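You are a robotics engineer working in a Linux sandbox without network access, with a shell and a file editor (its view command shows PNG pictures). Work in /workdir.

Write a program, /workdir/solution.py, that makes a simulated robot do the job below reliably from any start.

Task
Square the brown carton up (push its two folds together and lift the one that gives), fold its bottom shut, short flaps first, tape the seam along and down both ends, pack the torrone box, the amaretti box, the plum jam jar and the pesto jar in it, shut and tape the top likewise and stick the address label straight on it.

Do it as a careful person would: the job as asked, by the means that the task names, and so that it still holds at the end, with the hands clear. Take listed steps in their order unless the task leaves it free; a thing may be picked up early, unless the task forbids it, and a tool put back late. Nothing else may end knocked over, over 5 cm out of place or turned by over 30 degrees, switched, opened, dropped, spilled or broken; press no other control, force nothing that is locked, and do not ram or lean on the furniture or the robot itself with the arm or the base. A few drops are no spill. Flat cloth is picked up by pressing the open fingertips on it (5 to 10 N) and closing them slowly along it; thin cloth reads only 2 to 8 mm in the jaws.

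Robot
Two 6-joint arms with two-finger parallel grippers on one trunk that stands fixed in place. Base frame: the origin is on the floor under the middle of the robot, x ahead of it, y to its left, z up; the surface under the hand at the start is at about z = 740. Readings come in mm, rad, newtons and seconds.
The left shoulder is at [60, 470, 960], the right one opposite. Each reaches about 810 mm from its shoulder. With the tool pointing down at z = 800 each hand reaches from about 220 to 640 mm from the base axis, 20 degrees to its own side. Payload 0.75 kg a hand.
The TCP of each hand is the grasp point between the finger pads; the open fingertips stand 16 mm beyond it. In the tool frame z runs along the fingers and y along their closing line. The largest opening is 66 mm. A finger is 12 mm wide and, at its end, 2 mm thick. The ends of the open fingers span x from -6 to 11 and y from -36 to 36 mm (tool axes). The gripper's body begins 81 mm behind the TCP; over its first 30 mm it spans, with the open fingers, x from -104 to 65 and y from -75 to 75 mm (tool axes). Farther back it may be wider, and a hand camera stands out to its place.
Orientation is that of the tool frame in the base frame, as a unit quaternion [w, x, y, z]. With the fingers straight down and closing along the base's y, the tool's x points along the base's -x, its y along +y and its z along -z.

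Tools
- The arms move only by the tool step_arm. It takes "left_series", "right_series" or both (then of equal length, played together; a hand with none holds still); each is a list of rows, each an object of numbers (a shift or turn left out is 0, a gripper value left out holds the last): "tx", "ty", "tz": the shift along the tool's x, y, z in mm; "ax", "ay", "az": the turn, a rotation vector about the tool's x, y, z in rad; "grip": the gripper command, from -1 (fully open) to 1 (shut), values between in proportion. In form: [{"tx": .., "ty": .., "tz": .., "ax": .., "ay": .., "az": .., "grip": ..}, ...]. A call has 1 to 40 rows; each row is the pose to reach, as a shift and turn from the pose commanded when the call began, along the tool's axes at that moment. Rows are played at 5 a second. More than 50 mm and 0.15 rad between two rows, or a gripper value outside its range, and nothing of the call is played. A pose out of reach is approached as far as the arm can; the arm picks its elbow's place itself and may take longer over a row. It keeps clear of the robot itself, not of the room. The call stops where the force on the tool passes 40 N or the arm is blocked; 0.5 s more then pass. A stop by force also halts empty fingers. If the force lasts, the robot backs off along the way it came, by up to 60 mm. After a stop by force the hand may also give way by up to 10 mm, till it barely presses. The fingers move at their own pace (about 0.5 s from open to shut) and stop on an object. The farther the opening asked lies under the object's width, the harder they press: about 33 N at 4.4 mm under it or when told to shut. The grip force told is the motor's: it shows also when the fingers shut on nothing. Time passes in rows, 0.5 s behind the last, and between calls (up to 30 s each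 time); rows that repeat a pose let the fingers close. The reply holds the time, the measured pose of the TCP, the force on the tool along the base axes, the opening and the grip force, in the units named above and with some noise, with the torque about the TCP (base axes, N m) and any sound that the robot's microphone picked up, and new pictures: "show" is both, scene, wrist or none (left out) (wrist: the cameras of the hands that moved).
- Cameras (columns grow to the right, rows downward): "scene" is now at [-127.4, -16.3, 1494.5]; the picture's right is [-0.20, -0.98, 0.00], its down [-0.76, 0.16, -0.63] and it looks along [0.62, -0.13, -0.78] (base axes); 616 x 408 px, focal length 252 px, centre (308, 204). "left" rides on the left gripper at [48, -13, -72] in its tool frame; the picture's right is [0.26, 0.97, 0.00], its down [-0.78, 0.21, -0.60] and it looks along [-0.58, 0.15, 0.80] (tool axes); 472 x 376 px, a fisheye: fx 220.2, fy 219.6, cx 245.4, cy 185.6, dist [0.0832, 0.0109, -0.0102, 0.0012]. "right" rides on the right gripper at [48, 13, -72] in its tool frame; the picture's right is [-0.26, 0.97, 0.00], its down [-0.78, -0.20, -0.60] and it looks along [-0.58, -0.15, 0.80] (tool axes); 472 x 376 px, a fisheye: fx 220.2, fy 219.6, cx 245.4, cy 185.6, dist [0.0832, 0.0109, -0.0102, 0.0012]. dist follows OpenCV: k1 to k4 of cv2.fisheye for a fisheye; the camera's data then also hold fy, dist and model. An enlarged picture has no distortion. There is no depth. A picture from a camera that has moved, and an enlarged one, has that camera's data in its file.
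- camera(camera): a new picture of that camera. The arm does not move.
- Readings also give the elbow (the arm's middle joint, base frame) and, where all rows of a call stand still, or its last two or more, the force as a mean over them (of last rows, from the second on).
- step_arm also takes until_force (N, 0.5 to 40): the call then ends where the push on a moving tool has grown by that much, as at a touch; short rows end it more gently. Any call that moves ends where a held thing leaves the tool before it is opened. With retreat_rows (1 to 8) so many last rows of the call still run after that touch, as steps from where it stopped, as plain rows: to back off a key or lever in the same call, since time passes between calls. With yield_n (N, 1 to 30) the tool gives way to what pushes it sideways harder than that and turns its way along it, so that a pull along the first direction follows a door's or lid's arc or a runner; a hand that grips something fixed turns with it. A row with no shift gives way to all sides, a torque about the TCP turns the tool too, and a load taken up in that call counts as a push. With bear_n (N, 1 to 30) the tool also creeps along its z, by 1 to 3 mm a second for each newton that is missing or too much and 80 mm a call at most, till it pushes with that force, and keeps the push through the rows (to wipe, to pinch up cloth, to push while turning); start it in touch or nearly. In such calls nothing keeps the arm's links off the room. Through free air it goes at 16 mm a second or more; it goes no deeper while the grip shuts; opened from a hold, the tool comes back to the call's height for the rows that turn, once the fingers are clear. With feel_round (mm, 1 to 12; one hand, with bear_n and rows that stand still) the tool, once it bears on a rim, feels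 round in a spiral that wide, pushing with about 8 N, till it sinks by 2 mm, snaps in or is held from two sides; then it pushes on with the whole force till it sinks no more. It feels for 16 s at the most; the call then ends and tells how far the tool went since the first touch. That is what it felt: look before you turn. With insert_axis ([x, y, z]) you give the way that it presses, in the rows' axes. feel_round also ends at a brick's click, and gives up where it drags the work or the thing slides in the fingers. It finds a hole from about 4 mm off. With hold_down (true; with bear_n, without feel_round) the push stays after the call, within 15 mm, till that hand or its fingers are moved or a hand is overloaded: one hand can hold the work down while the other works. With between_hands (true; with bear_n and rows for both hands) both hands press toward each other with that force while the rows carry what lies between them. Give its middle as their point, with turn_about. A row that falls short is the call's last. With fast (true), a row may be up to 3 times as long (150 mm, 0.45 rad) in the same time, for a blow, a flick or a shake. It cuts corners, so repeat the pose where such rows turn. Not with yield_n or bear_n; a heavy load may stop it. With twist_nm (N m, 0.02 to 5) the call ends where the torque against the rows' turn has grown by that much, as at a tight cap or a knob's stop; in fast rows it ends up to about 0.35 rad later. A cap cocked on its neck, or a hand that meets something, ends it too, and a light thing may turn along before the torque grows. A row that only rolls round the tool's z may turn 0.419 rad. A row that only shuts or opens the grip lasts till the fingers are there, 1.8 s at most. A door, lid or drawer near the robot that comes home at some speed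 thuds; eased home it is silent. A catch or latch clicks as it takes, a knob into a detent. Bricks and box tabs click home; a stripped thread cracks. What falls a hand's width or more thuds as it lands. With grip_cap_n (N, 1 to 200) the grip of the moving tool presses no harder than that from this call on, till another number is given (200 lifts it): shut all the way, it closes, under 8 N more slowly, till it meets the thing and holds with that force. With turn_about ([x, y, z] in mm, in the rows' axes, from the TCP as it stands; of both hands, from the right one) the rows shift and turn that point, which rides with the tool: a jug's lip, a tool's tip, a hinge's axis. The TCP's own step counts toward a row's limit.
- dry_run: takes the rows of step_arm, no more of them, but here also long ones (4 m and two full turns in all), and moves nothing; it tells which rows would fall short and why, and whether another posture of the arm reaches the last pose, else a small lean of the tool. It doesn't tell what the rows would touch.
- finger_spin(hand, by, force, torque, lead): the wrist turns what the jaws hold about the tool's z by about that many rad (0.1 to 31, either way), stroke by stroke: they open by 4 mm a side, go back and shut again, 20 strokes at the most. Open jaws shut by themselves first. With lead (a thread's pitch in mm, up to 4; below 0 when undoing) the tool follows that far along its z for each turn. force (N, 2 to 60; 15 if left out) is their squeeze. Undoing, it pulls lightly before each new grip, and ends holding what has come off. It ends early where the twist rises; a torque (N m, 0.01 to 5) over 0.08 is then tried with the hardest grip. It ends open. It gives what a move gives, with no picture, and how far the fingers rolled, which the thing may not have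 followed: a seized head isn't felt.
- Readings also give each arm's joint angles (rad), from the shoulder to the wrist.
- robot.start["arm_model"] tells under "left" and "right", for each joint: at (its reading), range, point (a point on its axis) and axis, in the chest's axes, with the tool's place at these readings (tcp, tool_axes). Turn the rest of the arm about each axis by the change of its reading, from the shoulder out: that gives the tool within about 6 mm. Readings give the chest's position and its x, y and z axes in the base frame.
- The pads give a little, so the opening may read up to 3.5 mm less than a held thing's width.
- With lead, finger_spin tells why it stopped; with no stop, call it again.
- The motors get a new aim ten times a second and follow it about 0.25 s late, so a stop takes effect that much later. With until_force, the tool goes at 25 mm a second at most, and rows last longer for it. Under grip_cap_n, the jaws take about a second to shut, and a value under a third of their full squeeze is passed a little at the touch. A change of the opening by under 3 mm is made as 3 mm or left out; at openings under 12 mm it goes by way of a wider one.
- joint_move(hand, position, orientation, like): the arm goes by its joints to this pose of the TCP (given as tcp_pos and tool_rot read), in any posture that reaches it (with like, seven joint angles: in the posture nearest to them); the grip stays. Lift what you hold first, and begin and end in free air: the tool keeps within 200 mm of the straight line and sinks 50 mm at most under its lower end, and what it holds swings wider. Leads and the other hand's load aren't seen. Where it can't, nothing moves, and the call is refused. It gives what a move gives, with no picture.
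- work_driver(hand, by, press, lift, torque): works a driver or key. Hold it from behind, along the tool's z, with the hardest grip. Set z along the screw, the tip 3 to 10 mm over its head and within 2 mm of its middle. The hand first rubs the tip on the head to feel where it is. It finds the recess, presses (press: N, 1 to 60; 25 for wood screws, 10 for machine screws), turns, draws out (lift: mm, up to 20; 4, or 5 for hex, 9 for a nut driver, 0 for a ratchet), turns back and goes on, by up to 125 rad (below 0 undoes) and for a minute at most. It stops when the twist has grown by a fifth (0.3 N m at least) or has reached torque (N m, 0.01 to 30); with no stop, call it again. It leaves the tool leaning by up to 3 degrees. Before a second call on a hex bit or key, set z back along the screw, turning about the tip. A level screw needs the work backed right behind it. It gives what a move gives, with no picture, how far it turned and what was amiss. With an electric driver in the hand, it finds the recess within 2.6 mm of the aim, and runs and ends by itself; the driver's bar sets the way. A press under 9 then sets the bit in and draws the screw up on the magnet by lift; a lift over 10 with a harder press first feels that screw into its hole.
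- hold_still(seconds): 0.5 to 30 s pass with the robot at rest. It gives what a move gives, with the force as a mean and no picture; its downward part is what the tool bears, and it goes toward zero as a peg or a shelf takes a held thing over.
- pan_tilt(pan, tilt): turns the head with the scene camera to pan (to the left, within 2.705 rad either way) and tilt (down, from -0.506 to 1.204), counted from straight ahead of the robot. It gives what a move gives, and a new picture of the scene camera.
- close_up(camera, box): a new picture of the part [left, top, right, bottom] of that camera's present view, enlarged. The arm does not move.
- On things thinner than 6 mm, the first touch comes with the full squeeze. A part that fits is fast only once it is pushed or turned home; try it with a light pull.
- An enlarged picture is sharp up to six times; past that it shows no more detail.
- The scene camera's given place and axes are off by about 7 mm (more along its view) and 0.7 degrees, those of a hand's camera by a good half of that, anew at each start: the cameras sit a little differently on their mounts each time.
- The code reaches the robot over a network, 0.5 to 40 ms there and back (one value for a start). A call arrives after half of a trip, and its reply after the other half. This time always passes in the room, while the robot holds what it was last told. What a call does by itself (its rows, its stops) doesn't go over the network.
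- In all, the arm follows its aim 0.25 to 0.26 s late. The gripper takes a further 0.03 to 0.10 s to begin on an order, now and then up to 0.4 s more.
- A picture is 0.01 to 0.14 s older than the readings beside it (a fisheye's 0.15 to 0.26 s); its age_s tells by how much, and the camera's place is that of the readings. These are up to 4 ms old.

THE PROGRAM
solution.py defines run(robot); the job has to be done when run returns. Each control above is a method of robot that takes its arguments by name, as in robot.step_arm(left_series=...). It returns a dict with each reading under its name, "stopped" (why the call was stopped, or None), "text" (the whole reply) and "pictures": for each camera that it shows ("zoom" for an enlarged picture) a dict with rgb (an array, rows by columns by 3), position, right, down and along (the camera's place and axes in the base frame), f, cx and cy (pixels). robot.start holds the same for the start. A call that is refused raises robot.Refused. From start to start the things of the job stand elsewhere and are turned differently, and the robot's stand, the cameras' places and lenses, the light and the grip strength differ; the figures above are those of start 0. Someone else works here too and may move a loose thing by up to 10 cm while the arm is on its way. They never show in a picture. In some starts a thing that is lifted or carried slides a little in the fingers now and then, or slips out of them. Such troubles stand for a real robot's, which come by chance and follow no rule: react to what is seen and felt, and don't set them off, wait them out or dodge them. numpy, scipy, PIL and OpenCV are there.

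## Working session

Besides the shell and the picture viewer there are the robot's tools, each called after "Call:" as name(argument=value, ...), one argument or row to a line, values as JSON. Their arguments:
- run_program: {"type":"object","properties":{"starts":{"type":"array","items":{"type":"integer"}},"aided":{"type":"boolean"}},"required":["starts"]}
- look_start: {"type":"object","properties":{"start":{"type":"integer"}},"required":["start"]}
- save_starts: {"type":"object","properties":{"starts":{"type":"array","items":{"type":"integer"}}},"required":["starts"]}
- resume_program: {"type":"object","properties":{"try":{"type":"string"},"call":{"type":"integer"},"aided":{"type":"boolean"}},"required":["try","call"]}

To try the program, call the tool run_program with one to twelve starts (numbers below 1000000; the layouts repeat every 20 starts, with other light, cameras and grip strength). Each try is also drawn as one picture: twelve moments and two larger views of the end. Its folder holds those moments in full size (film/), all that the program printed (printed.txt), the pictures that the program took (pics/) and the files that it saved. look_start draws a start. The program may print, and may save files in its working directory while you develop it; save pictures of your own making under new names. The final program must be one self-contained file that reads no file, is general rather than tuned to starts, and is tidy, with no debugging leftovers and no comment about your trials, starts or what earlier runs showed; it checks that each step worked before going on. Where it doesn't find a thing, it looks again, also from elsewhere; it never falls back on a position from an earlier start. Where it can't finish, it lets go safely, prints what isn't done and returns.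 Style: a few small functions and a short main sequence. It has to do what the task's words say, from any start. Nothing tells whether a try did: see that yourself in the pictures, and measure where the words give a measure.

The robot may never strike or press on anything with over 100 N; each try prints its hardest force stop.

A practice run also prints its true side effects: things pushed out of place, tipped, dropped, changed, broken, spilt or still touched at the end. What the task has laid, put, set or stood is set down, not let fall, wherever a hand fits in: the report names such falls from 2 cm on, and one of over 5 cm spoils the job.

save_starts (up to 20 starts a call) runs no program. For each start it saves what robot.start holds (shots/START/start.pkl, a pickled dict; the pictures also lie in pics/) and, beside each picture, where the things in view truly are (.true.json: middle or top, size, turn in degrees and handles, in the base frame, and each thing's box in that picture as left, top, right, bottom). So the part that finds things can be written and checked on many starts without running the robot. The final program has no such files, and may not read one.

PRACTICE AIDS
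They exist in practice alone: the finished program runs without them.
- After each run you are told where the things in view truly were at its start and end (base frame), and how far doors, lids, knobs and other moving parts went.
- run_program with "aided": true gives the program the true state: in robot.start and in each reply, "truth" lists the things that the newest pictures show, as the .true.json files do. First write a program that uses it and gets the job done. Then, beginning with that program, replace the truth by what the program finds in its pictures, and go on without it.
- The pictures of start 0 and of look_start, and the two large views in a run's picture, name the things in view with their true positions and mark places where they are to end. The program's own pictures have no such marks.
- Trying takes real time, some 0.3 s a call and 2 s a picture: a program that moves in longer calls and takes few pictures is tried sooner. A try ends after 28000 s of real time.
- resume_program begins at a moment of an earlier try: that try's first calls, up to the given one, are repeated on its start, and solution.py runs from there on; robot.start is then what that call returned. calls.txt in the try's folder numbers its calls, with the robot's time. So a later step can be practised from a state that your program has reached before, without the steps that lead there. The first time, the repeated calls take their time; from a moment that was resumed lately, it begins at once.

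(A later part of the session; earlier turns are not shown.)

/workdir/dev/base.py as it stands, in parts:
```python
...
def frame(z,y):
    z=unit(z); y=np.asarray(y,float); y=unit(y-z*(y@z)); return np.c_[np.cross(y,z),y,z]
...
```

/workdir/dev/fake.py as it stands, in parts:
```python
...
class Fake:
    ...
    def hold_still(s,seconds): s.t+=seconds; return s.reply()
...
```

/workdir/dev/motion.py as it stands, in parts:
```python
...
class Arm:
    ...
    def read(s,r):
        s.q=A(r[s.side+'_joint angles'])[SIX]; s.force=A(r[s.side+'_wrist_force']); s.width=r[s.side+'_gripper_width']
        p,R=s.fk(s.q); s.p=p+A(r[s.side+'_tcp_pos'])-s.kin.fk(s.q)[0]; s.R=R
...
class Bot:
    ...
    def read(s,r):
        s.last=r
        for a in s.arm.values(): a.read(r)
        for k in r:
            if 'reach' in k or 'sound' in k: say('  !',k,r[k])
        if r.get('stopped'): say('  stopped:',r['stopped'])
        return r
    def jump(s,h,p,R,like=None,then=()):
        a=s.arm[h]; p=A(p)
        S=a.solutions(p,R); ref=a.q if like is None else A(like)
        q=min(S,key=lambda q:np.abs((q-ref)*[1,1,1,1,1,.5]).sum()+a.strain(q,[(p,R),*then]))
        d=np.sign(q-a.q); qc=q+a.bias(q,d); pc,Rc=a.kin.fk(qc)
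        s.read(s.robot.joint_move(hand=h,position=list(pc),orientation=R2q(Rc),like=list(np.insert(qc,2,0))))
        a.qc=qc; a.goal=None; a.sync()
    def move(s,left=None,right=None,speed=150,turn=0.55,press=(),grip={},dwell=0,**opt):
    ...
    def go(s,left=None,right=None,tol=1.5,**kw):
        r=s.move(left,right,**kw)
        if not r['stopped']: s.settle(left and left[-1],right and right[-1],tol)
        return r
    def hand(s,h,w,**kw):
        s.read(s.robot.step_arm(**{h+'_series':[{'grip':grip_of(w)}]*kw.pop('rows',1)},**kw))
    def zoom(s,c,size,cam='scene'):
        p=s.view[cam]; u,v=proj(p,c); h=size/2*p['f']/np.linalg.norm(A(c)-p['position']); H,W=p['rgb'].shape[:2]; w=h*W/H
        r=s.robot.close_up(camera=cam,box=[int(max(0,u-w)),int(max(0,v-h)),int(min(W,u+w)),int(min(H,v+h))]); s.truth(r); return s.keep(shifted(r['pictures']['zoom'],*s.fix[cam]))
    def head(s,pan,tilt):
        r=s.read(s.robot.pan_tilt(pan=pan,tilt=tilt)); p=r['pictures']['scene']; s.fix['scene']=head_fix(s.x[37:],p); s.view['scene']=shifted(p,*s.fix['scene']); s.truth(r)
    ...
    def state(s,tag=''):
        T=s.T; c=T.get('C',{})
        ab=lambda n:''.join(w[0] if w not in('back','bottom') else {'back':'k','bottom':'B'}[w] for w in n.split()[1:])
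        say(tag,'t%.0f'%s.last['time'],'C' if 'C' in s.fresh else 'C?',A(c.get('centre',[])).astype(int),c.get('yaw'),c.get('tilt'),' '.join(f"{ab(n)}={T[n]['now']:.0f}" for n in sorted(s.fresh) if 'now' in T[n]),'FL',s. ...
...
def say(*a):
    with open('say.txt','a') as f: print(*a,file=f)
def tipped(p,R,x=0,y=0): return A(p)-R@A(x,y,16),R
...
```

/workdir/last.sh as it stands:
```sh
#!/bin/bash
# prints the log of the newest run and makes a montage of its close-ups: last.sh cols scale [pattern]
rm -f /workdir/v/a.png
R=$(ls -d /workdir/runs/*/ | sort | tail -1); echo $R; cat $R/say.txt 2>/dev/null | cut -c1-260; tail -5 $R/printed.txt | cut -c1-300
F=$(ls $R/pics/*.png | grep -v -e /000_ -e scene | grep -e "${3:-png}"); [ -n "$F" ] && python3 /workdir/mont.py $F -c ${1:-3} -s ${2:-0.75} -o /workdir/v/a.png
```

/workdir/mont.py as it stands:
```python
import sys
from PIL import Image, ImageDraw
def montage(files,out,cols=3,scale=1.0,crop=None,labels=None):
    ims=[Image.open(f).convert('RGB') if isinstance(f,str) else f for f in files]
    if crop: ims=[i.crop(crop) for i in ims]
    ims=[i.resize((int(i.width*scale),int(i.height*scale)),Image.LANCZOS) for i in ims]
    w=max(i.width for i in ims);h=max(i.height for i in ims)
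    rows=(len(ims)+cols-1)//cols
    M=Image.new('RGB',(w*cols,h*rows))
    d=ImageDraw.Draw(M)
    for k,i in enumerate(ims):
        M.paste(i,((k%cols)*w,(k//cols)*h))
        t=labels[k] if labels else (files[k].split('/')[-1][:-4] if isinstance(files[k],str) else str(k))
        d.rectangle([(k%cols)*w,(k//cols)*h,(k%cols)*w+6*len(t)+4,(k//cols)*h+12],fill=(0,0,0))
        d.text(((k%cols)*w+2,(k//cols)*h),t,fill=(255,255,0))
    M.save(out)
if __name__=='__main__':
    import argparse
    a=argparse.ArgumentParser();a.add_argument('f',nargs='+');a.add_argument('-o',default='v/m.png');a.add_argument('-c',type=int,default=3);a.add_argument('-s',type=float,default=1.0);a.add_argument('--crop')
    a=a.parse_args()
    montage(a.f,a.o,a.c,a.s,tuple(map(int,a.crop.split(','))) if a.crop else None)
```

Call:
resume_program(
  try="039_start14",
  call=135,
  aided=true,
)

```text
start 14: the program ran to its end; ended at 261 s after 23 calls; force stops 0; side effects: none; picture: runs/040_start14/film.png
truly, at the start (base frame, mm): brown carton middle [395.0, -20.0, 742.0], turned -90.0 degrees; torrone box middle [360.0, 195.0, 755.0], turned -89.0 degrees; brown carton inside top [345.0, -20.0, 823.0], turned -90.0 degrees; amaretti box middle [443.0, 190.0, 758.0], turned -89.0 degrees; plum jam jar middle [271.0, 140.0, 770.0], turned -75.0 degrees; pesto jar middle [370.0, 320.0, 770.0], turned 120.0 degrees; address label middle [555.0, 190.0, 815.0], turned -90.0 degrees; brown carton left bottom flap middle [303.0, 15.0, 748.0], turned to 0.0 degrees (shut 90.0, open 0.0); brown carton front bottom flap middle [299.0, -20.0, 742.0], turned to 0.0 degrees (shut 90.0, open 0.0); brown carton back bottom flap middle [299.0, -180.0, 751.0], turned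 to 0.0 degrees (shut 90.0, open 0.0); brown carton left wall middle [395.0, 15.0, 748.0], turned to 2.0 degrees (shut 90.0, open 0.0); brown carton back wall middle [395.0, -180.0, 751.0], turned to 178.0 degrees (shut 90.0, open 0.0); brown carton left top flap middle [487.0, 15.0, 748.0], turned to 0.0 degrees (shut 90.0, open 0.0); brown carton front top flap middle [491.0, -20.0, 742.0], turned to 0.0 degrees (shut 90.0, open 0.0); label feeder middle [581.0, 190.0, 777.0], turned -90.0 degrees; brown carton back top flap middle [491.0, -180.0, 751.0], turned to 0.0 degrees (shut 90.0, open 0.0)
truly, at the end (base frame, mm): brown carton middle [283.0, -48.0, 876.0], turned -89.0 degrees; torrone box middle [280.0, 309.0, 755.0], turned -89.0 degrees; brown carton inside top [365.0, -46.0, 926.0], turned -89.0 degrees; amaretti box middle [477.0, 341.0, 758.0], turned -88.0 degrees; plum jam jar middle [258.0, 401.0, 770.0], turned -77.0 degrees; pesto jar middle [371.0, 419.0, 770.0], turned 120.0 degrees; address label middle [563.0, 197.0, 815.0], turned -101.0 degrees; brown carton right bottom flap middle [368.0, -126.0, 935.0], turned to 80.9 degrees (shut 90.0, open 0.0); brown carton left bottom flap middle [361.0, 27.0, 935.0], turned to 80.7 degrees (shut 90.0, open 0.0); brown carton left wall middle [362.0, 67.0, 876.0], turned to 87.8 degrees (shut 90.0, open 0.0); brown carton right wall middle [368.0, -166.0, 876.0], turned to 87.8 degrees (shut 90.0, open 0.0); brown carton back bottom flap middle [446.0, -50.0, 973.0], turned to 0.0 degrees (shut 90.0, open 0.0); brown carton front bottom flap middle [283.0, -48.0, 973.0], turned to 0.3 degrees (shut 90.0, open 0.0); brown carton back wall middle [447.0, -50.0, 876.0], turned to 92.2 degrees (shut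 90.0, open 0.0); brown carton left top flap middle [362.0, 67.0, 784.0], turned to 0.0 degrees (shut 90.0, open 0.0); brown carton right top flap middle [367.0, -166.0, 784.0], turned to -0.0 degrees (shut 90.0, open 0.0)
truly, parts that move: brown carton left bottom flap turns from 90 (shut) to 0 (open) degrees: 0 at the start, 0 to 133.5 on the way, 80.7 at the end; brown carton front bottom flap turns from 90 (shut) to 0 (open) degrees: 0 at the start, 0 to 0.3 on the way, 0.3 at the end; brown carton back bottom flap turns from 90 (shut) to 0 (open) degrees: 0 at the start, 0 to 0 on the way, 0 at the end; brown carton left wall turns from 90 (shut) to 0 (open) degrees: 2 at the start, 2 to 88.6 on the way, 87.8 at the end; brown carton back wall turns from 90 (shut) to 0 (open) degrees: 178 at the start, 91.4 to 178 on the way, 92.2 at the end; brown carton left top flap turns from 90 (shut) to 0 (open) degrees: 0 at the start, 0 to 0 on the way, 0 at the end; brown carton front top flap turns from 90 (shut) to 0 (open) degrees: 0 at the start, 0 to 0.6 on the way, 0.6 at the end; brown carton back top flap turns from 90 (shut) to 0 (open) degrees: 0 at the start, -0.3 to 0.2 on the way, -0.3 at the end
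```

```bash
cd /workdir; ./last.sh 3 0.7 zoom | cut -c1-150
```

```text
/workdir/runs/040_start14/
140 t201 C [284 -48 876] -89.0 90 kBf=0 kw=92 fBf=0 lBf=126 ltf=0 lw=88 rBf=129 rtf=-0 rw=88 FL [ 1. -2.  6.] FR [1. 2. 5.]
('back', 0) t203 C [284 -48 876] -89.0 90 kBf=0 kw=92 fBf=0 lBf=69 ltf=0 lw=88 rBf=71 rtf=-0 rw=88 FL [ 6. -6. -1.] FR [-0.  1. -4.]
140 t205 C [284 -48 876] -89.0 90 kBf=0 kw=92 fBf=0 lBf=126 ltf=0 lw=88 rBf=129 rtf=-0 rw=88 FL [ 2. -4.  5.] FR [1. 3. 4.]
('back', 0) t207 C [284 -48 876] -89.0 90 kBf=0 kw=92 fBf=0 lBf=70 ltf=0 lw=88 rBf=72 rtf=-0 rw=88 FL [ 6. -6. -2.] FR [-1.  1. -4.]
140 t209 C [284 -48 876] -89.0 90 kBf=0 kw=92 fBf=0 lBf=129 ltf=0 lw=88 rBf=128 rtf=-0 rw=88 FL [ 2. -4.  4.] FR [-0.  3.  5.]
('back', 10) t222 C [284 -48 876] -89.0 90 kBf=0 kw=92 fBf=0 lBf=79 ltf=0 lw=88 rBf=78 rtf=-0 rw=88 FL [ 6. -7. -2.] FR [-1.  0. -4.]
140 t224 C [284 -48 876] -89.0 90 kBf=0 kw=92 fBf=0 lBf=128 ltf=0 lw=88 rBf=129 rtf=-0 rw=88 FL [ 1. -2.  4.] FR [1. 2. 5.]
('back', 30) t256 C [284 -48 876] -89.0 90 kBf=0 kw=92 fBf=0 lBf=80 ltf=0 lw=88 rBf=81 rtf=-0 rw=88 FL [ 6. -6. -1.] FR [ 0. -1. -5.]
160 t258 C [282 -48 876] -89.0 90 kBf=0 kw=92 fBf=0 lBf=134 ltf=0 lw=88 rBf=133 rtf=-0 rw=88 FL [  6. -14.   3.] FR [ 3.  8. 12.]
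('back', 0) t261 C [283 -48 876] -89.0 90 kBf=0 kw=92 fBf=0 lBf=81 ltf=0 lw=88 rBf=81 rtf=-0 rw=88 FL [ 6. -6. -1.] FR [-1. -0. -5.]
```

```bash
cd /workdir
cat > solution.py <<'EOF'
import sys; sys.path.insert(0,'/workdir/dev')
from motion import *
def run(robot):
    b=Bot(Log(robot)); b.head(-0.1,0.85)
    look=lambda t:(b.zoom((360,-40,900),450),b.state(t),say('     tips',b.L.p+b.L.R@A(3,0,16),b.R.p+b.R.R@A(3,0,16)))
    both=('left','right'); c=A(367,-48,928)
    def on(s,a,r=44,off=0):
        R=Rx(-s*np.interp(a,(90,135),(47,29)))@frame([0,0,-1],[s,0,0])
        a=np.radians(a); n=A(0,s*np.cos(a),np.sin(a)); f=A(0,-s*np.sin(a),np.cos(a))
        return tipped(c+[0,s*116.7,0]+f*r+n*(1.75+off+5*abs(n@R[:,0])),R,3)
    def sweep(As,**k): b.move([on(1,a,**k) for a in As],[on(-1,a,**k) for a in As],speed=60,press=both)
    sweep((60,75,90,105,120,135)); sweep((135,),off=-10); look(140); b.read(robot.hold_still(seconds=20))
    sweep((135,120,105,90,75,60)); sweep((45,),off=70); look('back')
    c=A(b.T['C right wall']['centre'])/2+A(b.T['C left wall']['centre'])/2+[0,0,55.6]; say(c)
    U={s:Rz(8)@Rx(-s*47)@frame([0,0,-1],[-s,0,0]) for s in (1,-1)}
    def lo(s,a,r=62,off=0):
        a=np.radians(a); n=A(-s*np.cos(a),0,np.sin(a)); f=A(s*np.sin(a),0,np.cos(a))
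        return tipped(c+[-s*81.7,-s*12*np.cos(a),0]+f*r+n*(1.75+off+3),U[s],3)
    for h,s in zip(both,(1,-1)): b.hand(h,0); b.jump(h,lo(s,0,off=25)[0]+[0,s*100,70],U[s],then=[lo(s,a) for a in (0,45,90)])
    b.go([lo(1,0,off=25)],[lo(-1,0,off=25)]); say(b.L.q,b.R.q)
    def sweep(As,**k): b.move([lo(1,a,**k) for a in As],[lo(-1,a,**k) for a in As],speed=40,press=both)
    sweep((0,15)); look(15)
    sweep((30,)); look(30)
    sweep((45,)); look(45)
    sweep((60,75,90,100)); look(100); b.read(robot.hold_still(seconds=10))
    sweep((90,75,60,45,30)); b.move([(b.L.p+[0,120,50],b.L.R)],[(b.R.p+[0,-120,50],b.R.R)]); look('free')
EOF
python3 dev/fake.py 039_start14 135 2>&1 | tail -2
```

```text
fake ok 28 calls 58 s
```

Call:
resume_program(
  try="039_start14",
  call=135,
  aided=true,
)

```text
start 14: the program ran to its end; ended at 259 s after 26 calls; force stops 0; side effects: none; picture: runs/041_start14/film.png
truly, at the start (base frame, mm): brown carton middle [395.0, -20.0, 742.0], turned -90.0 degrees; torrone box middle [360.0, 195.0, 755.0], turned -89.0 degrees; brown carton inside top [345.0, -20.0, 823.0], turned -90.0 degrees; amaretti box middle [443.0, 190.0, 758.0], turned -89.0 degrees; plum jam jar middle [271.0, 140.0, 770.0], turned -75.0 degrees; pesto jar middle [370.0, 320.0, 770.0], turned 120.0 degrees; address label middle [555.0, 190.0, 815.0], turned -90.0 degrees; brown carton left bottom flap middle [303.0, 15.0, 748.0], turned to 0.0 degrees (shut 90.0, open 0.0); brown carton front bottom flap middle [299.0, -20.0, 742.0], turned to 0.0 degrees (shut 90.0, open 0.0); brown carton back bottom flap middle [299.0, -180.0, 751.0], turned to 0.0 degrees (shut 90.0, open 0.0); brown carton left wall middle [395.0, 15.0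, 748.0], turned to 2.0 degrees (shut 90.0, open 0.0); brown carton back wall middle [395.0, -180.0, 751.0], turned to 178.0 degrees (shut 90.0, open 0.0); brown carton left top flap middle [487.0, 15.0, 748.0], turned to 0.0 degrees (shut 90.0, open 0.0); brown carton front top flap middle [491.0, -20.0, 742.0], turned to 0.0 degrees (shut 90.0, open 0.0); label feeder middle [581.0, 190.0, 777.0], turned -90.0 degrees; brown carton back top flap middle [491.0, -180.0, 751.0], turned to 0.0 degrees (shut 90.0, open 0.0)
truly, at the end (base frame, mm): brown carton middle [305.0, 36.0, 876.0], turned -122.0 degrees; torrone box middle [280.0, 309.0, 755.0], turned -89.0 degrees; brown carton inside top [374.0, -8.0, 926.0], turned -122.0 degrees; amaretti box middle [477.0, 341.0, 758.0], turned -88.0 degrees; plum jam jar middle [258.0, 401.0, 770.0], turned -77.0 degrees; pesto jar middle [371.0, 419.0, 770.0], turned 120.0 degrees; address label middle [563.0, 197.0, 815.0], turned -101.0 degrees; brown carton front bottom flap middle [314.0, 30.0, 972.0], turned to 14.5 degrees (shut 90.0, open 0.0); brown carton left bottom flap middle [413.0, 55.0, 932.0], turned to 85.1 degrees (shut 90.0, open 0.0); brown carton back bottom flap middle [418.0, -41.0, 963.0], turned to 41.5 degrees (shut 90.0, open 0.0); brown carton right bottom flap middle [333.0, -75.0, 930.0], turned to 87.9 degrees (shut 90.0, open 0.0); brown carton left wall middle [436.0, 89.0, 876.0], turned to 88.5 degrees (shut 90.0, open 0.0); brown carton back wall middle [441.0, -55.0, 876.0], turned to 91.5 degrees (shut 90.0, open 0.0); brown carton right wall middle [311.0, -109.0, 876.0], turned to 88.5 degrees (shut 90.0, open 0.0); brown carton front top flap middle [304.0, 36.0, 780.0], turned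 to -1.0 degrees (shut 90.0, open 0.0); brown carton left top flap middle [436.0, 89.0, 784.0], turned to 0.0 degrees (shut 90.0, open 0.0)
truly, parts that move: brown carton left bottom flap turns from 90 (shut) to 0 (open) degrees: 0 at the start, 0 to 132.8 on the way, 85.1 at the end; brown carton front bottom flap turns from 90 (shut) to 0 (open) degrees: 0 at the start, 0 to 31.9 on the way, 14.5 at the end; brown carton back bottom flap turns from 90 (shut) to 0 (open) degrees: 0 at the start, 0 to 89.3 on the way, 41.5 at the end; brown carton left wall turns from 90 (shut) to 0 (open) degrees: 2 at the start, 2 to 91 on the way, 88.5 at the end; brown carton back wall turns from 90 (shut) to 0 (open) degrees: 178 at the start, 89 to 178 on the way, 91.5 at the end; brown carton left top flap turns from 90 (shut) to 0 (open) degrees: 0 at the start, 0 to 0 on the way, 0 at the end; brown carton front top flap turns from 90 (shut) to 0 (open) degrees: 0 at the start, -4.2 to 1.5 on the way, -1 at the end; brown carton back top flap turns from 90 (shut) to 0 (open) degrees: 0 at the start, 0 to 0 on the way, 0 at the end
```

```bash
cd /workdir; ./last.sh 4 0.55 zoom | cut -c1-170
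```

```text
/workdir/runs/041_start14/
140 t202 C [283 -47 876] -89.0 90 kBf=0 kw=92 fBf=0 lBf=132 ltf=0 lw=88 rBf=136 rtf=-0 rw=88 FL [ 5. -9.  2.] FR [-0.  4.  3.]
     tips [366.6  34.9 907.9] [ 368.2 -129.9  904.3]
back t226 C [283 -47 876] -89.0 90 kBf=0 kw=92 fBf=0 lBf=80 ltf=0 lw=88 rBf=85 rtf=-0 rw=88 FL [ 5. -4. -1.] FR [-1.  1. -5.]
     tips [ 367.5   91.1 1013.9] [ 368.6 -184.7 1016.4]
[365.5 -48.  931.6]
[ 1.1  0.2  1.7 -2.7 -0.5 -0.6] [ 0.6  0.6  1.  -2.3 -1.2 -1.4]
15 t238 C [285 -48 876] -95.0 90 kBf=9 kw=89 fBf=10 ftf=1 lBf=80 lw=91 rBf=85 rtf=-0 rw=91 FL [-8.  9. -1.] FR [13.  4.  1.]
     tips [284.4 -64.2 991.6] [450.  -47.4 993.1]
30 t240 C [285 -48 876] -97.0 90 kBf=16 kw=90 fBf=18 ftf=1 lBf=81 lw=90 rBf=85 rtf=-0 rw=90 FL [-9.  9.  1.] FR [14.  4.  2.]
     tips [294.3 -66.2 989.9] [440.2 -52.3 992. ]
45 t241 C [285 -49 876] -99.0 90 kBf=17 kw=90 fBf=20 ftf=2 lBf=81 lw=90 rBf=85 rtf=-0 rw=90 FL [-16.  12.   8.] FR [18.  0.  7.]
     tips [296.9 -69.  989.4] [437.2 -59.4 992.6]
100 t244 C [297 -52 876] -100.0 90 kBf=64 kw=92 fBf=27 ftf=-4 lBf=87 lw=88 rBf=89 rtf=-0 rw=88 FL [-8. -5. 23.] FR [ 8. -2. 14.]
     tips [303.6 -75.7 964.9] [428.1 -65.4 961.7]
free t259 C [305  36 876] -122.0 90 kBf=42 kw=92 fBf=14 ftf=-1 lBf=85 ltf=0 lw=88 rBf=88 rw=88 FL [ 4. -5.  1.] FR [7. 3. 1.]
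     tips [ 324.7   65.3 1034.1] [ 415.7 -155.4 1041.1]
```

View /workdir/v/a.png

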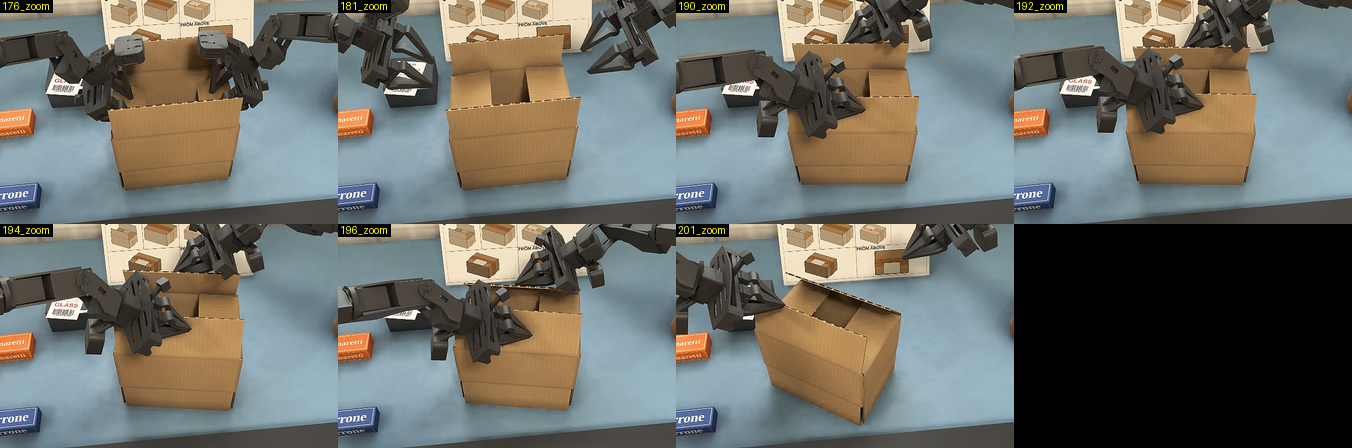

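```bash
cd /workdir; cat > solution.py <<'EOF'
import sys; sys.path.insert(0,'/workdir/dev')
from motion import *
def run(robot):
    b=Bot(Log(robot)); b.head(-0.1,0.85)
    look=lambda t:(b.zoom((360,-40,900),450),b.state(t),say('     tips',b.L.p+b.L.R@A(3,0,16),b.R.p+b.R.R@A(3,0,16)))
    both=('left','right'); c=A(366,-48,928)
    def on(s,a,r=44,off=0):
        R=Rx(-s*np.interp(a,(90,135,160),(47,22,5)))@frame([0,0,-1],[s,0,0])
        a=np.radians(a); n=A(0,s*np.cos(a),np.sin(a)); f=A(0,-s*np.sin(a),np.cos(a))
        return tipped(c+[-2*s,s*116.7,0]+f*r+n*(1.75+off+5*abs(n@R[:,0])),R,3)
    def sweep(As,**k): b.move([on(1,a,**k) for a in As],[on(-1,a,**k) for a in As],speed=60,press=both)
    sweep((60,75,90,105,120,135)); look(135); sweep((150,)); look(150); sweep((165,)); look(165); b.read(robot.hold_still(seconds=15))
    sweep((150,135,120,105,90,75,60)); sweep((45,),off=70); look('back')
EOF
python3 dev/fake.py 039_start14 135 2>&1 | tail -2
```

```text
            ^^^^^^^^^^^^^^^^^^^^^^^^^^^^^^^^^^^^^^^^^^^^^^^^^^^^^^^^^^^^^^^^^^^^^^^^^^^^^^
RuntimeError: unreachable left [364.   49.3 903.4] 10.3 [0.94, 0.58, 1.24, -3.05, -1.26, 2.48]
```

Call:
resume_program(
  try="039_start14",
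  call=135,
  aided=true,
)

```text
start 14: the program crashed; ended at 203 s after 5 calls; force stops 0; side effects: gift carton left bottom is still touched; gift carton right bottom is still touched; picture: runs/042_start14/film.png
truly, at the start (base frame, mm): brown carton middle [395.0, -20.0, 742.0], turned -90.0 degrees; torrone box middle [360.0, 195.0, 755.0], turned -89.0 degrees; brown carton inside top [345.0, -20.0, 823.0], turned -90.0 degrees; amaretti box middle [443.0, 190.0, 758.0], turned -89.0 degrees; plum jam jar middle [271.0, 140.0, 770.0], turned -75.0 degrees; pesto jar middle [370.0, 320.0, 770.0], turned 120.0 degrees; address label middle [555.0, 190.0, 815.0], turned -90.0 degrees; brown carton left bottom flap middle [303.0, 15.0, 748.0], turned to 0.0 degrees (shut 90.0, open 0.0); brown carton front bottom flap middle [299.0, -20.0, 742.0], turned to 0.0 degrees (shut 90.0, open 0.0); brown carton back bottom flap middle [299.0, -180.0, 751.0], turned to 0.0 degrees (shut 90.0, open 0.0); brown carton left wall middle [395.0, 15.0, 748.0], turned to 2.0 degrees (shut 90.0, open 0.0); brown carton back wall middle [395.0, -180.0, 751.0], turned to 178.0 degrees (shut 90.0, open 0.0); brown carton left top flap middle [487.0, 15.0, 748.0], turned to 0.0 degrees (shut 90.0, open 0.0); brown carton front top flap middle [491.0, -20.0, 742.0], turned to 0.0 degrees (shut 90.0, open 0.0); label feeder middle [581.0, 190.0, 777.0], turned -90.0 degrees; brown carton back top flap middle [491.0, -180.0, 751.0], turned to 0.0 degrees (shut 90.0, open 0.0)
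truly, at the end (base frame, mm): brown carton middle [284.0, -48.0, 876.0], turned -89.0 degrees; torrone box middle [280.0, 309.0, 755.0], turned -89.0 degrees; brown carton inside top [366.0, -46.0, 926.0], turned -89.0 degrees; amaretti box middle [477.0, 341.0, 758.0], turned -88.0 degrees; plum jam jar middle [258.0, 401.0, 770.0], turned -77.0 degrees; pesto jar middle [371.0, 419.0, 770.0], turned 120.0 degrees; address label middle [563.0, 197.0, 815.0], turned -101.0 degrees; brown carton left bottom flap middle [363.0, 41.0, 898.0], turned to 137.2 degrees (shut 90.0, open 0.0); brown carton right bottom flap middle [369.0, -138.0, 898.0], turned to 137.7 degrees (shut 90.0, open 0.0); brown carton left wall middle [363.0, 68.0, 876.0], turned to 88.0 degrees (shut 90.0, open 0.0); brown carton right wall middle [369.0, -165.0, 876.0], turned to 88.0 degrees (shut 90.0, open 0.0); brown carton back wall middle [448.0, -49.0, 876.0], turned to 92.0 degrees (shut 90.0, open 0.0); brown carton back bottom flap middle [448.0, -49.0, 973.0], turned to 0.0 degrees (shut 90.0, open 0.0); brown carton front bottom flap middle [284.0, -48.0, 973.0], turned to 0.3 degrees (shut 90.0, open 0.0); brown carton left top flap middle [363.0, 68.0, 784.0], turned to 0.0 degrees (shut 90.0, open 0.0); brown carton right top flap middle [368.0, -165.0, 784.0], turned to -0.0 degrees (shut 90.0, open 0.0)
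truly, parts that move: brown carton left bottom flap turns from 90 (shut) to 0 (open) degrees: 0 at the start, 0 to 137.2 on the way, 137.2 at the end; brown carton front bottom flap turns from 90 (shut) to 0 (open) degrees: 0 at the start, 0 to 0.3 on the way, 0.3 at the end; brown carton back bottom flap turns from 90 (shut) to 0 (open) degrees: 0 at the start, 0 to 0 on the way, 0 at the end; brown carton left wall turns from 90 (shut) to 0 (open) degrees: 2 at the start, 2 to 88.1 on the way, 88 at the end; brown carton back wall turns from 90 (shut) to 0 (open) degrees: 178 at the start, 91.9 to 178 on the way, 92 at the end; brown carton left top flap turns from 90 (shut) to 0 (open) degrees: 0 at the start, 0 to 0 on the way, 0 at the end; brown carton front top flap turns from 90 (shut) to 0 (open) degrees: 0 at the start, 0 to 0 on the way, 0 at the end; brown carton back top flap turns from 90 (shut) to 0 (open) degrees: 0 at the start, 0 to 0 on the way, 0 at the end
Traceback (most recent call last):
  File "solution.py", line 12, in run
    sweep((60,75,90,105,120,135)); look(135); sweep((150,)); look(150); sweep((165,)); look(165); b.read(robot.hold_still(seconds=15))
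                                                                        ~~~~~^^^^^^^^
  File "solution.py", line 11, in sweep
    def sweep(As,**k): b.move([on(1,a,**k) for a in As],[on(-1,a,**k) for a in As],speed=60,press=both)
                       ~~~~~~^^^^^^^^^^^^^^^^^^^^^^^^^^^^^^^^^^^^^^^^^^^^^^^^^^^^^^^^^^^^^^^^^^^^^^^^^^
  File "/workdir/dev/motion.py", line 89, in move
    plans={h:s.arm[h].plan(P[h]) for h in P}; N=len(next(iter(P.values())))
             ~~~~~~~~~~~~~^^^^^^
  File "/workdir/dev/motion.py", line 45, in plan
    if e>3: raise RuntimeError(f'unreachable {s.side} {p} {e:.1f} {q1.round(2).tolist()}')
            ^^^^^^^^^^^^^^^^^^^^^^^^^^^^^^^^^^^^^^^^^^^^^^^^^^^^^^^^^^^^^^^^^^^^^^^^^^^^^^
RuntimeError: unreachable left [364.   49.3 903.4] 10.3 [0.94, 0.58, 1.24, -3.05, -1.26, 2.48]
```

```bash
cd /workdir; ./last.sh 4 0.55 zoom | cut -c1-170
```

```text
/workdir/runs/042_start14/
135 t202 C [284 -48 876] -89.0 90 kBf=0 kw=92 fBf=0 lBf=122 ltf=0 lw=88 rBf=122 rtf=-0 rw=88 FL [-4.  6.  3.] FR [-4. -3.  2.]
     tips [365.4  30.2 912.1] [ 371.5 -124.9  912.7]
150 t203 C [284 -48 876] -89.0 90 kBf=0 kw=92 fBf=0 lBf=137 ltf=0 lw=88 rBf=138 rtf=-0 rw=88 FL [-5.  7.  2.] FR [-5. -4.  2.]
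     tips [363.7  37.2 904.2] [ 371.  -132.4  904.1]
             ~~~~~~~~~~~~~^^^^^^
  File "/workdir/dev/motion.py", line 45, in plan
    if e>3: raise RuntimeError(f'unreachable {s.side} {p} {e:.1f} {q1.round(2).tolist()}')
            ^^^^^^^^^^^^^^^^^^^^^^^^^^^^^^^^^^^^^^^^^^^^^^^^^^^^^^^^^^^^^^^^^^^^^^^^^^^^^^
RuntimeError: unreachable left [364.   49.3 903.4] 10.3 [0.94, 0.58, 1.24, -3.05, -1.26, 2.48]
```

View /workdir/v/a.png

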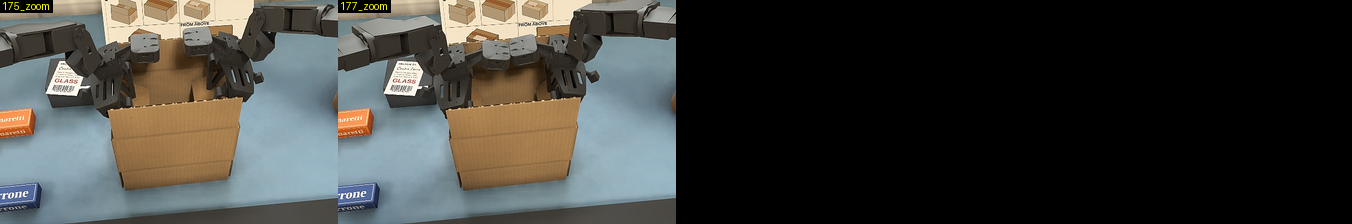

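```bash
cd /workdir; cat > solution.py <<'EOF'
import sys; sys.path.insert(0,'/workdir/dev')
from motion import *
def run(robot):
    b=Bot(Log(robot)); b.head(-0.1,0.85)
    look=lambda t:(b.zoom((360,-40,900),450),b.state(t),say('     tips',b.L.p+b.L.R@A(3,-34,16),b.R.p+b.R.R@A(3,34,16)))
    both=('left','right'); c=A(369,-48,928)
    def on(s,a,r=46,off=0):
        R=Rx(-s*np.interp(a,(0,90,135,160),(32,25,22,12)))@DOWN
        a=np.radians(a); n=A(0,s*np.cos(a),np.sin(a)); f=A(0,-s*np.sin(a),np.cos(a))
        return tipped(c+[0,s*116.7,0]+f*r+n*(2.75+off),R,3,-s*34)
    b.move([(b.L.p+[0,30,60],b.L.R)],[(b.R.p+[0,-30,60],b.R.R)])
    for h,s in zip(both,(1,-1)): b.jump(h,*on(s,0,off=60),then=[on(s,a) for a in (0,60,160)])
    b.go([on(1,0,off=12)],[on(-1,0,off=12)]); say(b.L.q,b.R.q)
    def sweep(As,**k): b.move([on(1,a,**k) for a in As],[on(-1,a,**k) for a in As],speed=60,press=both)
    sweep((0,15,30,45,60,75,90)); look(90); sweep((105,120,135,150)); look(150); sweep((160,),off=-5); look(165); b.read(robot.hold_still(seconds=12))
    sweep((150,135,120,105,90,75,60)); sweep((45,),off=70); look('back')
EOF
python3 dev/fake.py 036_start14 122 2>&1 | tail -2;  cat /tmp/fake_start14/say.txt | grep '^\['
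```

```text
fake ok 18 calls 29 s
[0.7 0.2 1.7 0.5 0.9 0.4] [0.4 0.  1.9 0.6 1.  0.1]
```

Call:
resume_program(
  try="036_start14",
  call=122,
  aided=true,
)

```text
start 14: the program ran to its end; ended at 214 s after 16 calls; force stops 0; side effects: none; picture: runs/043_start14/film.png
truly, at the start (base frame, mm): brown carton middle [395.0, -20.0, 742.0], turned -90.0 degrees; torrone box middle [360.0, 195.0, 755.0], turned -89.0 degrees; brown carton inside top [345.0, -20.0, 823.0], turned -90.0 degrees; amaretti box middle [443.0, 190.0, 758.0], turned -89.0 degrees; plum jam jar middle [271.0, 140.0, 770.0], turned -75.0 degrees; pesto jar middle [370.0, 320.0, 770.0], turned 120.0 degrees; address label middle [555.0, 190.0, 815.0], turned -90.0 degrees; brown carton left bottom flap middle [303.0, 15.0, 748.0], turned to 0.0 degrees (shut 90.0, open 0.0); brown carton front bottom flap middle [299.0, -20.0, 742.0], turned to 0.0 degrees (shut 90.0, open 0.0); brown carton back bottom flap middle [299.0, -180.0, 751.0], turned to 0.0 degrees (shut 90.0, open 0.0); brown carton left wall middle [395.0, 15.0, 748.0], turned to 2.0 degrees (shut 90.0, open 0.0); brown carton back wall middle [395.0, -180.0, 751.0], turned to 178.0 degrees (shut 90.0, open 0.0); brown carton left top flap middle [487.0, 15.0, 748.0], turned to 0.0 degrees (shut 90.0, open 0.0); brown carton front top flap middle [491.0, -20.0, 742.0], turned to 0.0 degrees (shut 90.0, open 0.0); label feeder middle [581.0, 190.0, 777.0], turned -90.0 degrees; brown carton back top flap middle [491.0, -180.0, 751.0], turned to 0.0 degrees (shut 90.0, open 0.0)
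truly, at the end (base frame, mm): brown carton middle [284.0, -46.0, 876.0], turned -90.0 degrees; torrone box middle [280.0, 309.0, 755.0], turned -89.0 degrees; brown carton inside top [366.0, -46.0, 926.0], turned -90.0 degrees; amaretti box middle [477.0, 341.0, 758.0], turned -88.0 degrees; plum jam jar middle [258.0, 401.0, 770.0], turned -77.0 degrees; pesto jar middle [371.0, 419.0, 770.0], turned 120.0 degrees; address label middle [563.0, 197.0, 815.0], turned -101.0 degrees; brown carton right bottom flap middle [367.0, -125.0, 925.0], turned to 94.8 degrees (shut 90.0, open 0.0); brown carton left bottom flap middle [365.0, 27.0, 926.0], turned to 93.6 degrees (shut 90.0, open 0.0); brown carton right wall middle [366.0, -166.0, 876.0], turned to 87.8 degrees (shut 90.0, open 0.0); brown carton left wall middle [367.0, 68.0, 876.0], turned to 87.8 degrees (shut 90.0, open 0.0); brown carton back bottom flap middle [448.0, -52.0, 973.0], turned to 0.0 degrees (shut 90.0, open 0.0); brown carton front bottom flap middle [285.0, -46.0, 973.0], turned to 0.3 degrees (shut 90.0, open 0.0); brown carton back wall middle [448.0, -52.0, 876.0], turned to 92.2 degrees (shut 90.0, open 0.0); brown carton right top flap middle [366.0, -166.0, 784.0], turned to -0.0 degrees (shut 90.0, open 0.0); brown carton left top flap middle [367.0, 68.0, 784.0], turned to 0.0 degrees (shut 90.0, open 0.0)
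truly, parts that move: brown carton left bottom flap turns from 90 (shut) to 0 (open) degrees: 0 at the start, 0 to 153.8 on the way, 93.6 at the end; brown carton front bottom flap turns from 90 (shut) to 0 (open) degrees: 0 at the start, 0 to 0.3 on the way, 0.3 at the end; brown carton back bottom flap turns from 90 (shut) to 0 (open) degrees: 0 at the start, 0 to 0 on the way, 0 at the end; brown carton left wall turns from 90 (shut) to 0 (open) degrees: 2 at the start, 2 to 88.6 on the way, 87.8 at the end; brown carton back wall turns from 90 (shut) to 0 (open) degrees: 178 at the start, 91.4 to 178 on the way, 92.2 at the end; brown carton left top flap turns from 90 (shut) to 0 (open) degrees: 0 at the start, 0 to 0 on the way, 0 at the end; brown carton front top flap turns from 90 (shut) to 0 (open) degrees: 0 at the start, 0 to 0 on the way, 0 at the end; brown carton back top flap turns from 90 (shut) to 0 (open) degrees: 0 at the start, 0 to 0.2 on the way, 0.2 at the end
```

```bash
cd /workdir; ./last.sh 4 0.55 zoom | cut -c1-170; tail -3 runs/043*/calls.txt
```

```text
/workdir/runs/043_start14/
[0.7 0.2 1.7 0.5 0.9 0.4] [0.4 0.1 1.9 0.6 1.  0.1]
90 t196 C [290 -46 876] -90.0 90 kBf=0 kw=91 fBf=0 lBf=84 ltf=0 lw=89 rBf=84 rtf=-0 rw=89 FL [-4.  8.  3.] FR [-2. -6.  5.]
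     tips [375.8  25.6 936.6] [ 376.5 -122.6  935.6]
150 t197 C [286 -46 876] -90.0 90 kBf=0 kw=91 fBf=0 lBf=138 ltf=0 lw=89 rBf=140 rtf=-0 rw=89 FL [-3.  4.  3.] FR [-4. -3.  4.]
     tips [371.6  37.8 896.7] [ 371.  -134.6  895.3]
165 t198 C [284 -46 876] -90.0 90 kBf=0 kw=92 fBf=0 lBf=154 ltf=0 lw=88 rBf=156 rtf=-0 rw=88 FL [-4.  2.  2.] FR [-2. -0.  3.]
     tips [369.2  48.  889.6] [ 369.7 -144.3  888.3]
back t214 C [284 -46 876] -90.0 90 kBf=0 kw=92 fBf=0 lBf=94 ltf=0 lw=88 rBf=95 rtf=-0 rw=88 FL [ 6. -7.  2.] FR [ 0.  1. -4.]
     tips [ 369.    85.9 1013. ] [ 368.9 -182.1 1012. ]
136 212.3 s step_arm
137 214.2 s step_arm
138 214.2 s close_up
```

View /workdir/v/a.png

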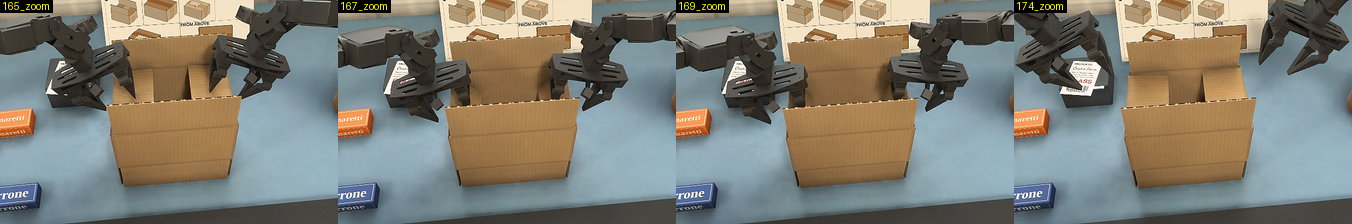

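```bash
cd /workdir
cat > solution.py <<'EOF'
import sys; sys.path.insert(0,'/workdir/dev')
from motion import *
def run(robot):
    b=Bot(Log(robot)); b.head(-0.1,0.85)
    look=lambda t:(b.zoom((360,-40,900),450),b.state(t),say('     tips',b.L.p+b.L.R@A(3,0,16),b.R.p+b.R.R@A(3,0,16)))
    both=('left','right'); c=A(366.5,-49,931.6)
    U={1:Ry(-19)@Rx(-35)@DOWN,-1:Ry(4)@Rx(35)@DOWN}
    def lo(s,a,r=62,off=0):
        a=np.radians(a); n=A(-s*np.cos(a),0,np.sin(a)); f=A(s*np.sin(a),0,np.cos(a))
        return tipped(c+[-s*81.7,0,0]+f*r+n*(1.75+off+2+4*abs(n@U[s][:,0])),U[s],3)
    for h,s in zip(both,(1,-1)): b.hand(h,0); b.jump(h,lo(s,0,off=20)[0]+[0,s*120,70],U[s],then=[lo(s,a) for a in (0,45,90)])
    b.go([(lo(1,0,off=20)[0]+[0,0,40],U[1]),lo(1,0,off=15)],[(lo(-1,0,off=20)[0]+[0,0,40],U[-1]),lo(-1,0,off=15)]); say(b.L.q,b.R.q)
    def sweep(As,**k): b.move([lo(1,a,**k) for a in As],[lo(-1,a,**k) for a in As],speed=50,press=both)
    sweep((0,15,30)); look(30)
    sweep((45,60)); look(60)
    sweep((75,90,100)); look(100); b.read(robot.hold_still(seconds=10))
    sweep((90,75,60,45,30)); b.move([(b.L.p+[0,150,50],b.L.R)],[(b.R.p+[0,-150,50],b.R.R)]); look('free')
    c=A(b.T['C right wall']['centre'])/2+A(b.T['C left wall']['centre'])/2+[0,0,55.6]; say(c)
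    RH=Rx(-50)@frame([0,0,-1],[-1,0,0]); H=lambda z:tipped(c+[0,80,z],RH,-2)
    b.hand('left',66); b.jump('left',*H(100),then=[H(0)]); b.go([H(70)]); b.move([H(-8)],speed=50,press=both); look('hold'); say(b.L.q)
EOF
python3 dev/fake.py 043_start14 137 2>&1 | tail -2;  cat /tmp/fake_start14/say.txt | grep '^\['
```

```text
fake ok 27 calls 38 s
[ 1.2  0.2  1.6 -0.1  0.6  1.2] [0.6 0.6 0.9 0.6 1.3 0.5]
[366.5 -49.  931.6]
[0.7 0.3 1.8 1.1 0.7 1.5]
```

Call:
resume_program(
  try="043_start14",
  call=137,
  aided=true,
)

```text
start 14: the program ran to its end; ended at 249 s after 21 calls; force stops 0; side effects: gift carton back bottom is still touched; gift carton front bottom is still touched; picture: runs/044_start14/film.png
truly, at the start (base frame, mm): brown carton middle [395.0, -20.0, 742.0], turned -90.0 degrees; torrone box middle [360.0, 195.0, 755.0], turned -89.0 degrees; brown carton inside top [345.0, -20.0, 823.0], turned -90.0 degrees; amaretti box middle [443.0, 190.0, 758.0], turned -89.0 degrees; plum jam jar middle [271.0, 140.0, 770.0], turned -75.0 degrees; pesto jar middle [370.0, 320.0, 770.0], turned 120.0 degrees; address label middle [555.0, 190.0, 815.0], turned -90.0 degrees; brown carton left bottom flap middle [303.0, 15.0, 748.0], turned to 0.0 degrees (shut 90.0, open 0.0); brown carton front bottom flap middle [299.0, -20.0, 742.0], turned to 0.0 degrees (shut 90.0, open 0.0); brown carton back bottom flap middle [299.0, -180.0, 751.0], turned to 0.0 degrees (shut 90.0, open 0.0); brown carton left wall middle [395.0, 15.0, 748.0], turned to 2.0 degrees (shut 90.0, open 0.0); brown carton back wall middle [395.0, -180.0, 751.0], turned to 178.0 degrees (shut 90.0, open 0.0); brown carton left top flap middle [487.0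, 15.0, 748.0], turned to 0.0 degrees (shut 90.0, open 0.0); brown carton front top flap middle [491.0, -20.0, 742.0], turned to 0.0 degrees (shut 90.0, open 0.0); label feeder middle [581.0, 190.0, 777.0], turned -90.0 degrees; brown carton back top flap middle [491.0, -180.0, 751.0], turned to 0.0 degrees (shut 90.0, open 0.0)
truly, at the end (base frame, mm): brown carton middle [295.0, -43.0, 876.0], turned -93.0 degrees; torrone box middle [280.0, 309.0, 755.0], turned -89.0 degrees; brown carton inside top [376.0, -48.0, 926.0], turned -93.0 degrees; amaretti box middle [477.0, 341.0, 758.0], turned -88.0 degrees; plum jam jar middle [258.0, 401.0, 770.0], turned -77.0 degrees; pesto jar middle [371.0, 419.0, 770.0], turned 120.0 degrees; address label middle [563.0, 197.0, 815.0], turned -101.0 degrees; brown carton left bottom flap middle [379.0, 25.0, 926.0], turned to 93.5 degrees (shut 90.0, open 0.0); brown carton left wall middle [383.0, 66.0, 876.0], turned to 87.6 degrees (shut 90.0, open 0.0); brown carton front bottom flap middle [335.0, -45.0, 935.0], turned to 86.2 degrees (shut 90.0, open 0.0); brown carton back bottom flap middle [417.0, -57.0, 935.0], turned to 85.6 degrees (shut 90.0, open 0.0); brown carton back wall middle [458.0, -59.0, 876.0], turned to 92.4 degrees (shut 90.0, open 0.0); brown carton right bottom flap middle [373.0, -127.0, 925.0], turned to 94.7 degrees (shut 90.0, open 0.0); brown carton left top flap middle [383.0, 66.0, 784.0], turned to 0.0 degrees (shut 90.0, open 0.0); brown carton right wall middle [369.0, -168.0, 876.0], turned to 87.6 degrees (shut 90.0, open 0.0); brown carton front top flap middle [295.0, -43.0, 780.0], turned to 0.3 degrees (shut 90.0, open 0.0)
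truly, parts that move: brown carton left bottom flap turns from 90 (shut) to 0 (open) degrees: 0 at the start, 0 to 153.8 on the way, 93.5 at the end; brown carton front bottom flap turns from 90 (shut) to 0 (open) degrees: 0 at the start, 0 to 87.9 on the way, 86.2 at the end; brown carton back bottom flap turns from 90 (shut) to 0 (open) degrees: 0 at the start, 0 to 90.4 on the way, 85.6 at the end; brown carton left wall turns from 90 (shut) to 0 (open) degrees: 2 at the start, 2 to 88.6 on the way, 87.6 at the end; brown carton back wall turns from 90 (shut) to 0 (open) degrees: 178 at the start, 91.4 to 178 on the way, 92.4 at the end; brown carton left top flap turns from 90 (shut) to 0 (open) degrees: 0 at the start, 0 to 0 on the way, 0 at the end; brown carton front top flap turns from 90 (shut) to 0 (open) degrees: 0 at the start, -1.3 to 2.1 on the way, 0.3 at the end; brown carton back top flap turns from 90 (shut) to 0 (open) degrees: 0 at the start, -0.1 to 6.2 on the way, 2.1 at the end
```

```bash
cd /workdir; ./last.sh 3 0.7 zoom | cut -c1-170; tail -3 runs/044*/calls.txt
```

```text
/workdir/runs/044_start14/
[ 1.2  0.3  1.6 -0.1  0.6  1.2] [0.6 0.6 0.9 0.6 1.3 0.5]
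30 t224 C [285 -48 876] -93.0 90 kBf=14 ktf=0 kw=92 fBf=12 ftf=1 lBf=94 lw=88 rBf=95 rw=88 FL [-11.   8.  -2.] FR [15.  5.  2.]
     tips [289.2 -58.3 989.2] [441.3 -61.2 994.3]
60 t226 C [292 -47 876] -93.0 90 kBf=51 ktf=5 kw=92 fBf=35 ftf=-1 lBf=94 lw=88 rBf=95 rw=88 FL [-10.   4.   3.] FR [10.  4.  5.]
     tips [313.7 -61.7 975. ] [410.  -53.9 978.6]
100 t227 C [296 -45 876] -93.0 90 kBf=90 ktf=6 kw=92 fBf=82 ftf=-1 lBf=94 lw=88 rBf=95 rw=88 FL [-1. -5. 10.] FR [ 2. -3. 11.]
     tips [336.5 -60.9 942.7] [393.2 -50.  935.2]
free t242 C [295 -43 876] -93.0 90 kBf=53 kw=92 fBf=51 lBf=94 ltf=0 lw=88 rBf=95 rtf=-0 rw=88 FL [ 4. -6.  1.] FR [7. 4. 1.]
     tips [ 312.7  102.1 1037.2] [ 421.7 -198.1 1039.7]
[376.  -51.  931.6]
hold t249 C [295 -43 876] -93.0 90 kBf=86 kw=92 fBf=86 ftf=0 lBf=94 ltf=0 lw=88 rBf=95 rw=88 FL [ 1. -2. 10.] FR [6. 3. 1.]
     tips [379.1  21.5 942.8] [ 420.9 -198.6 1039.9]
[0.7 0.3 1.7 1.1 0.7 1.5]
156 246.5 s step_arm
157 248.7 s step_arm
158 248.7 s close_up
```

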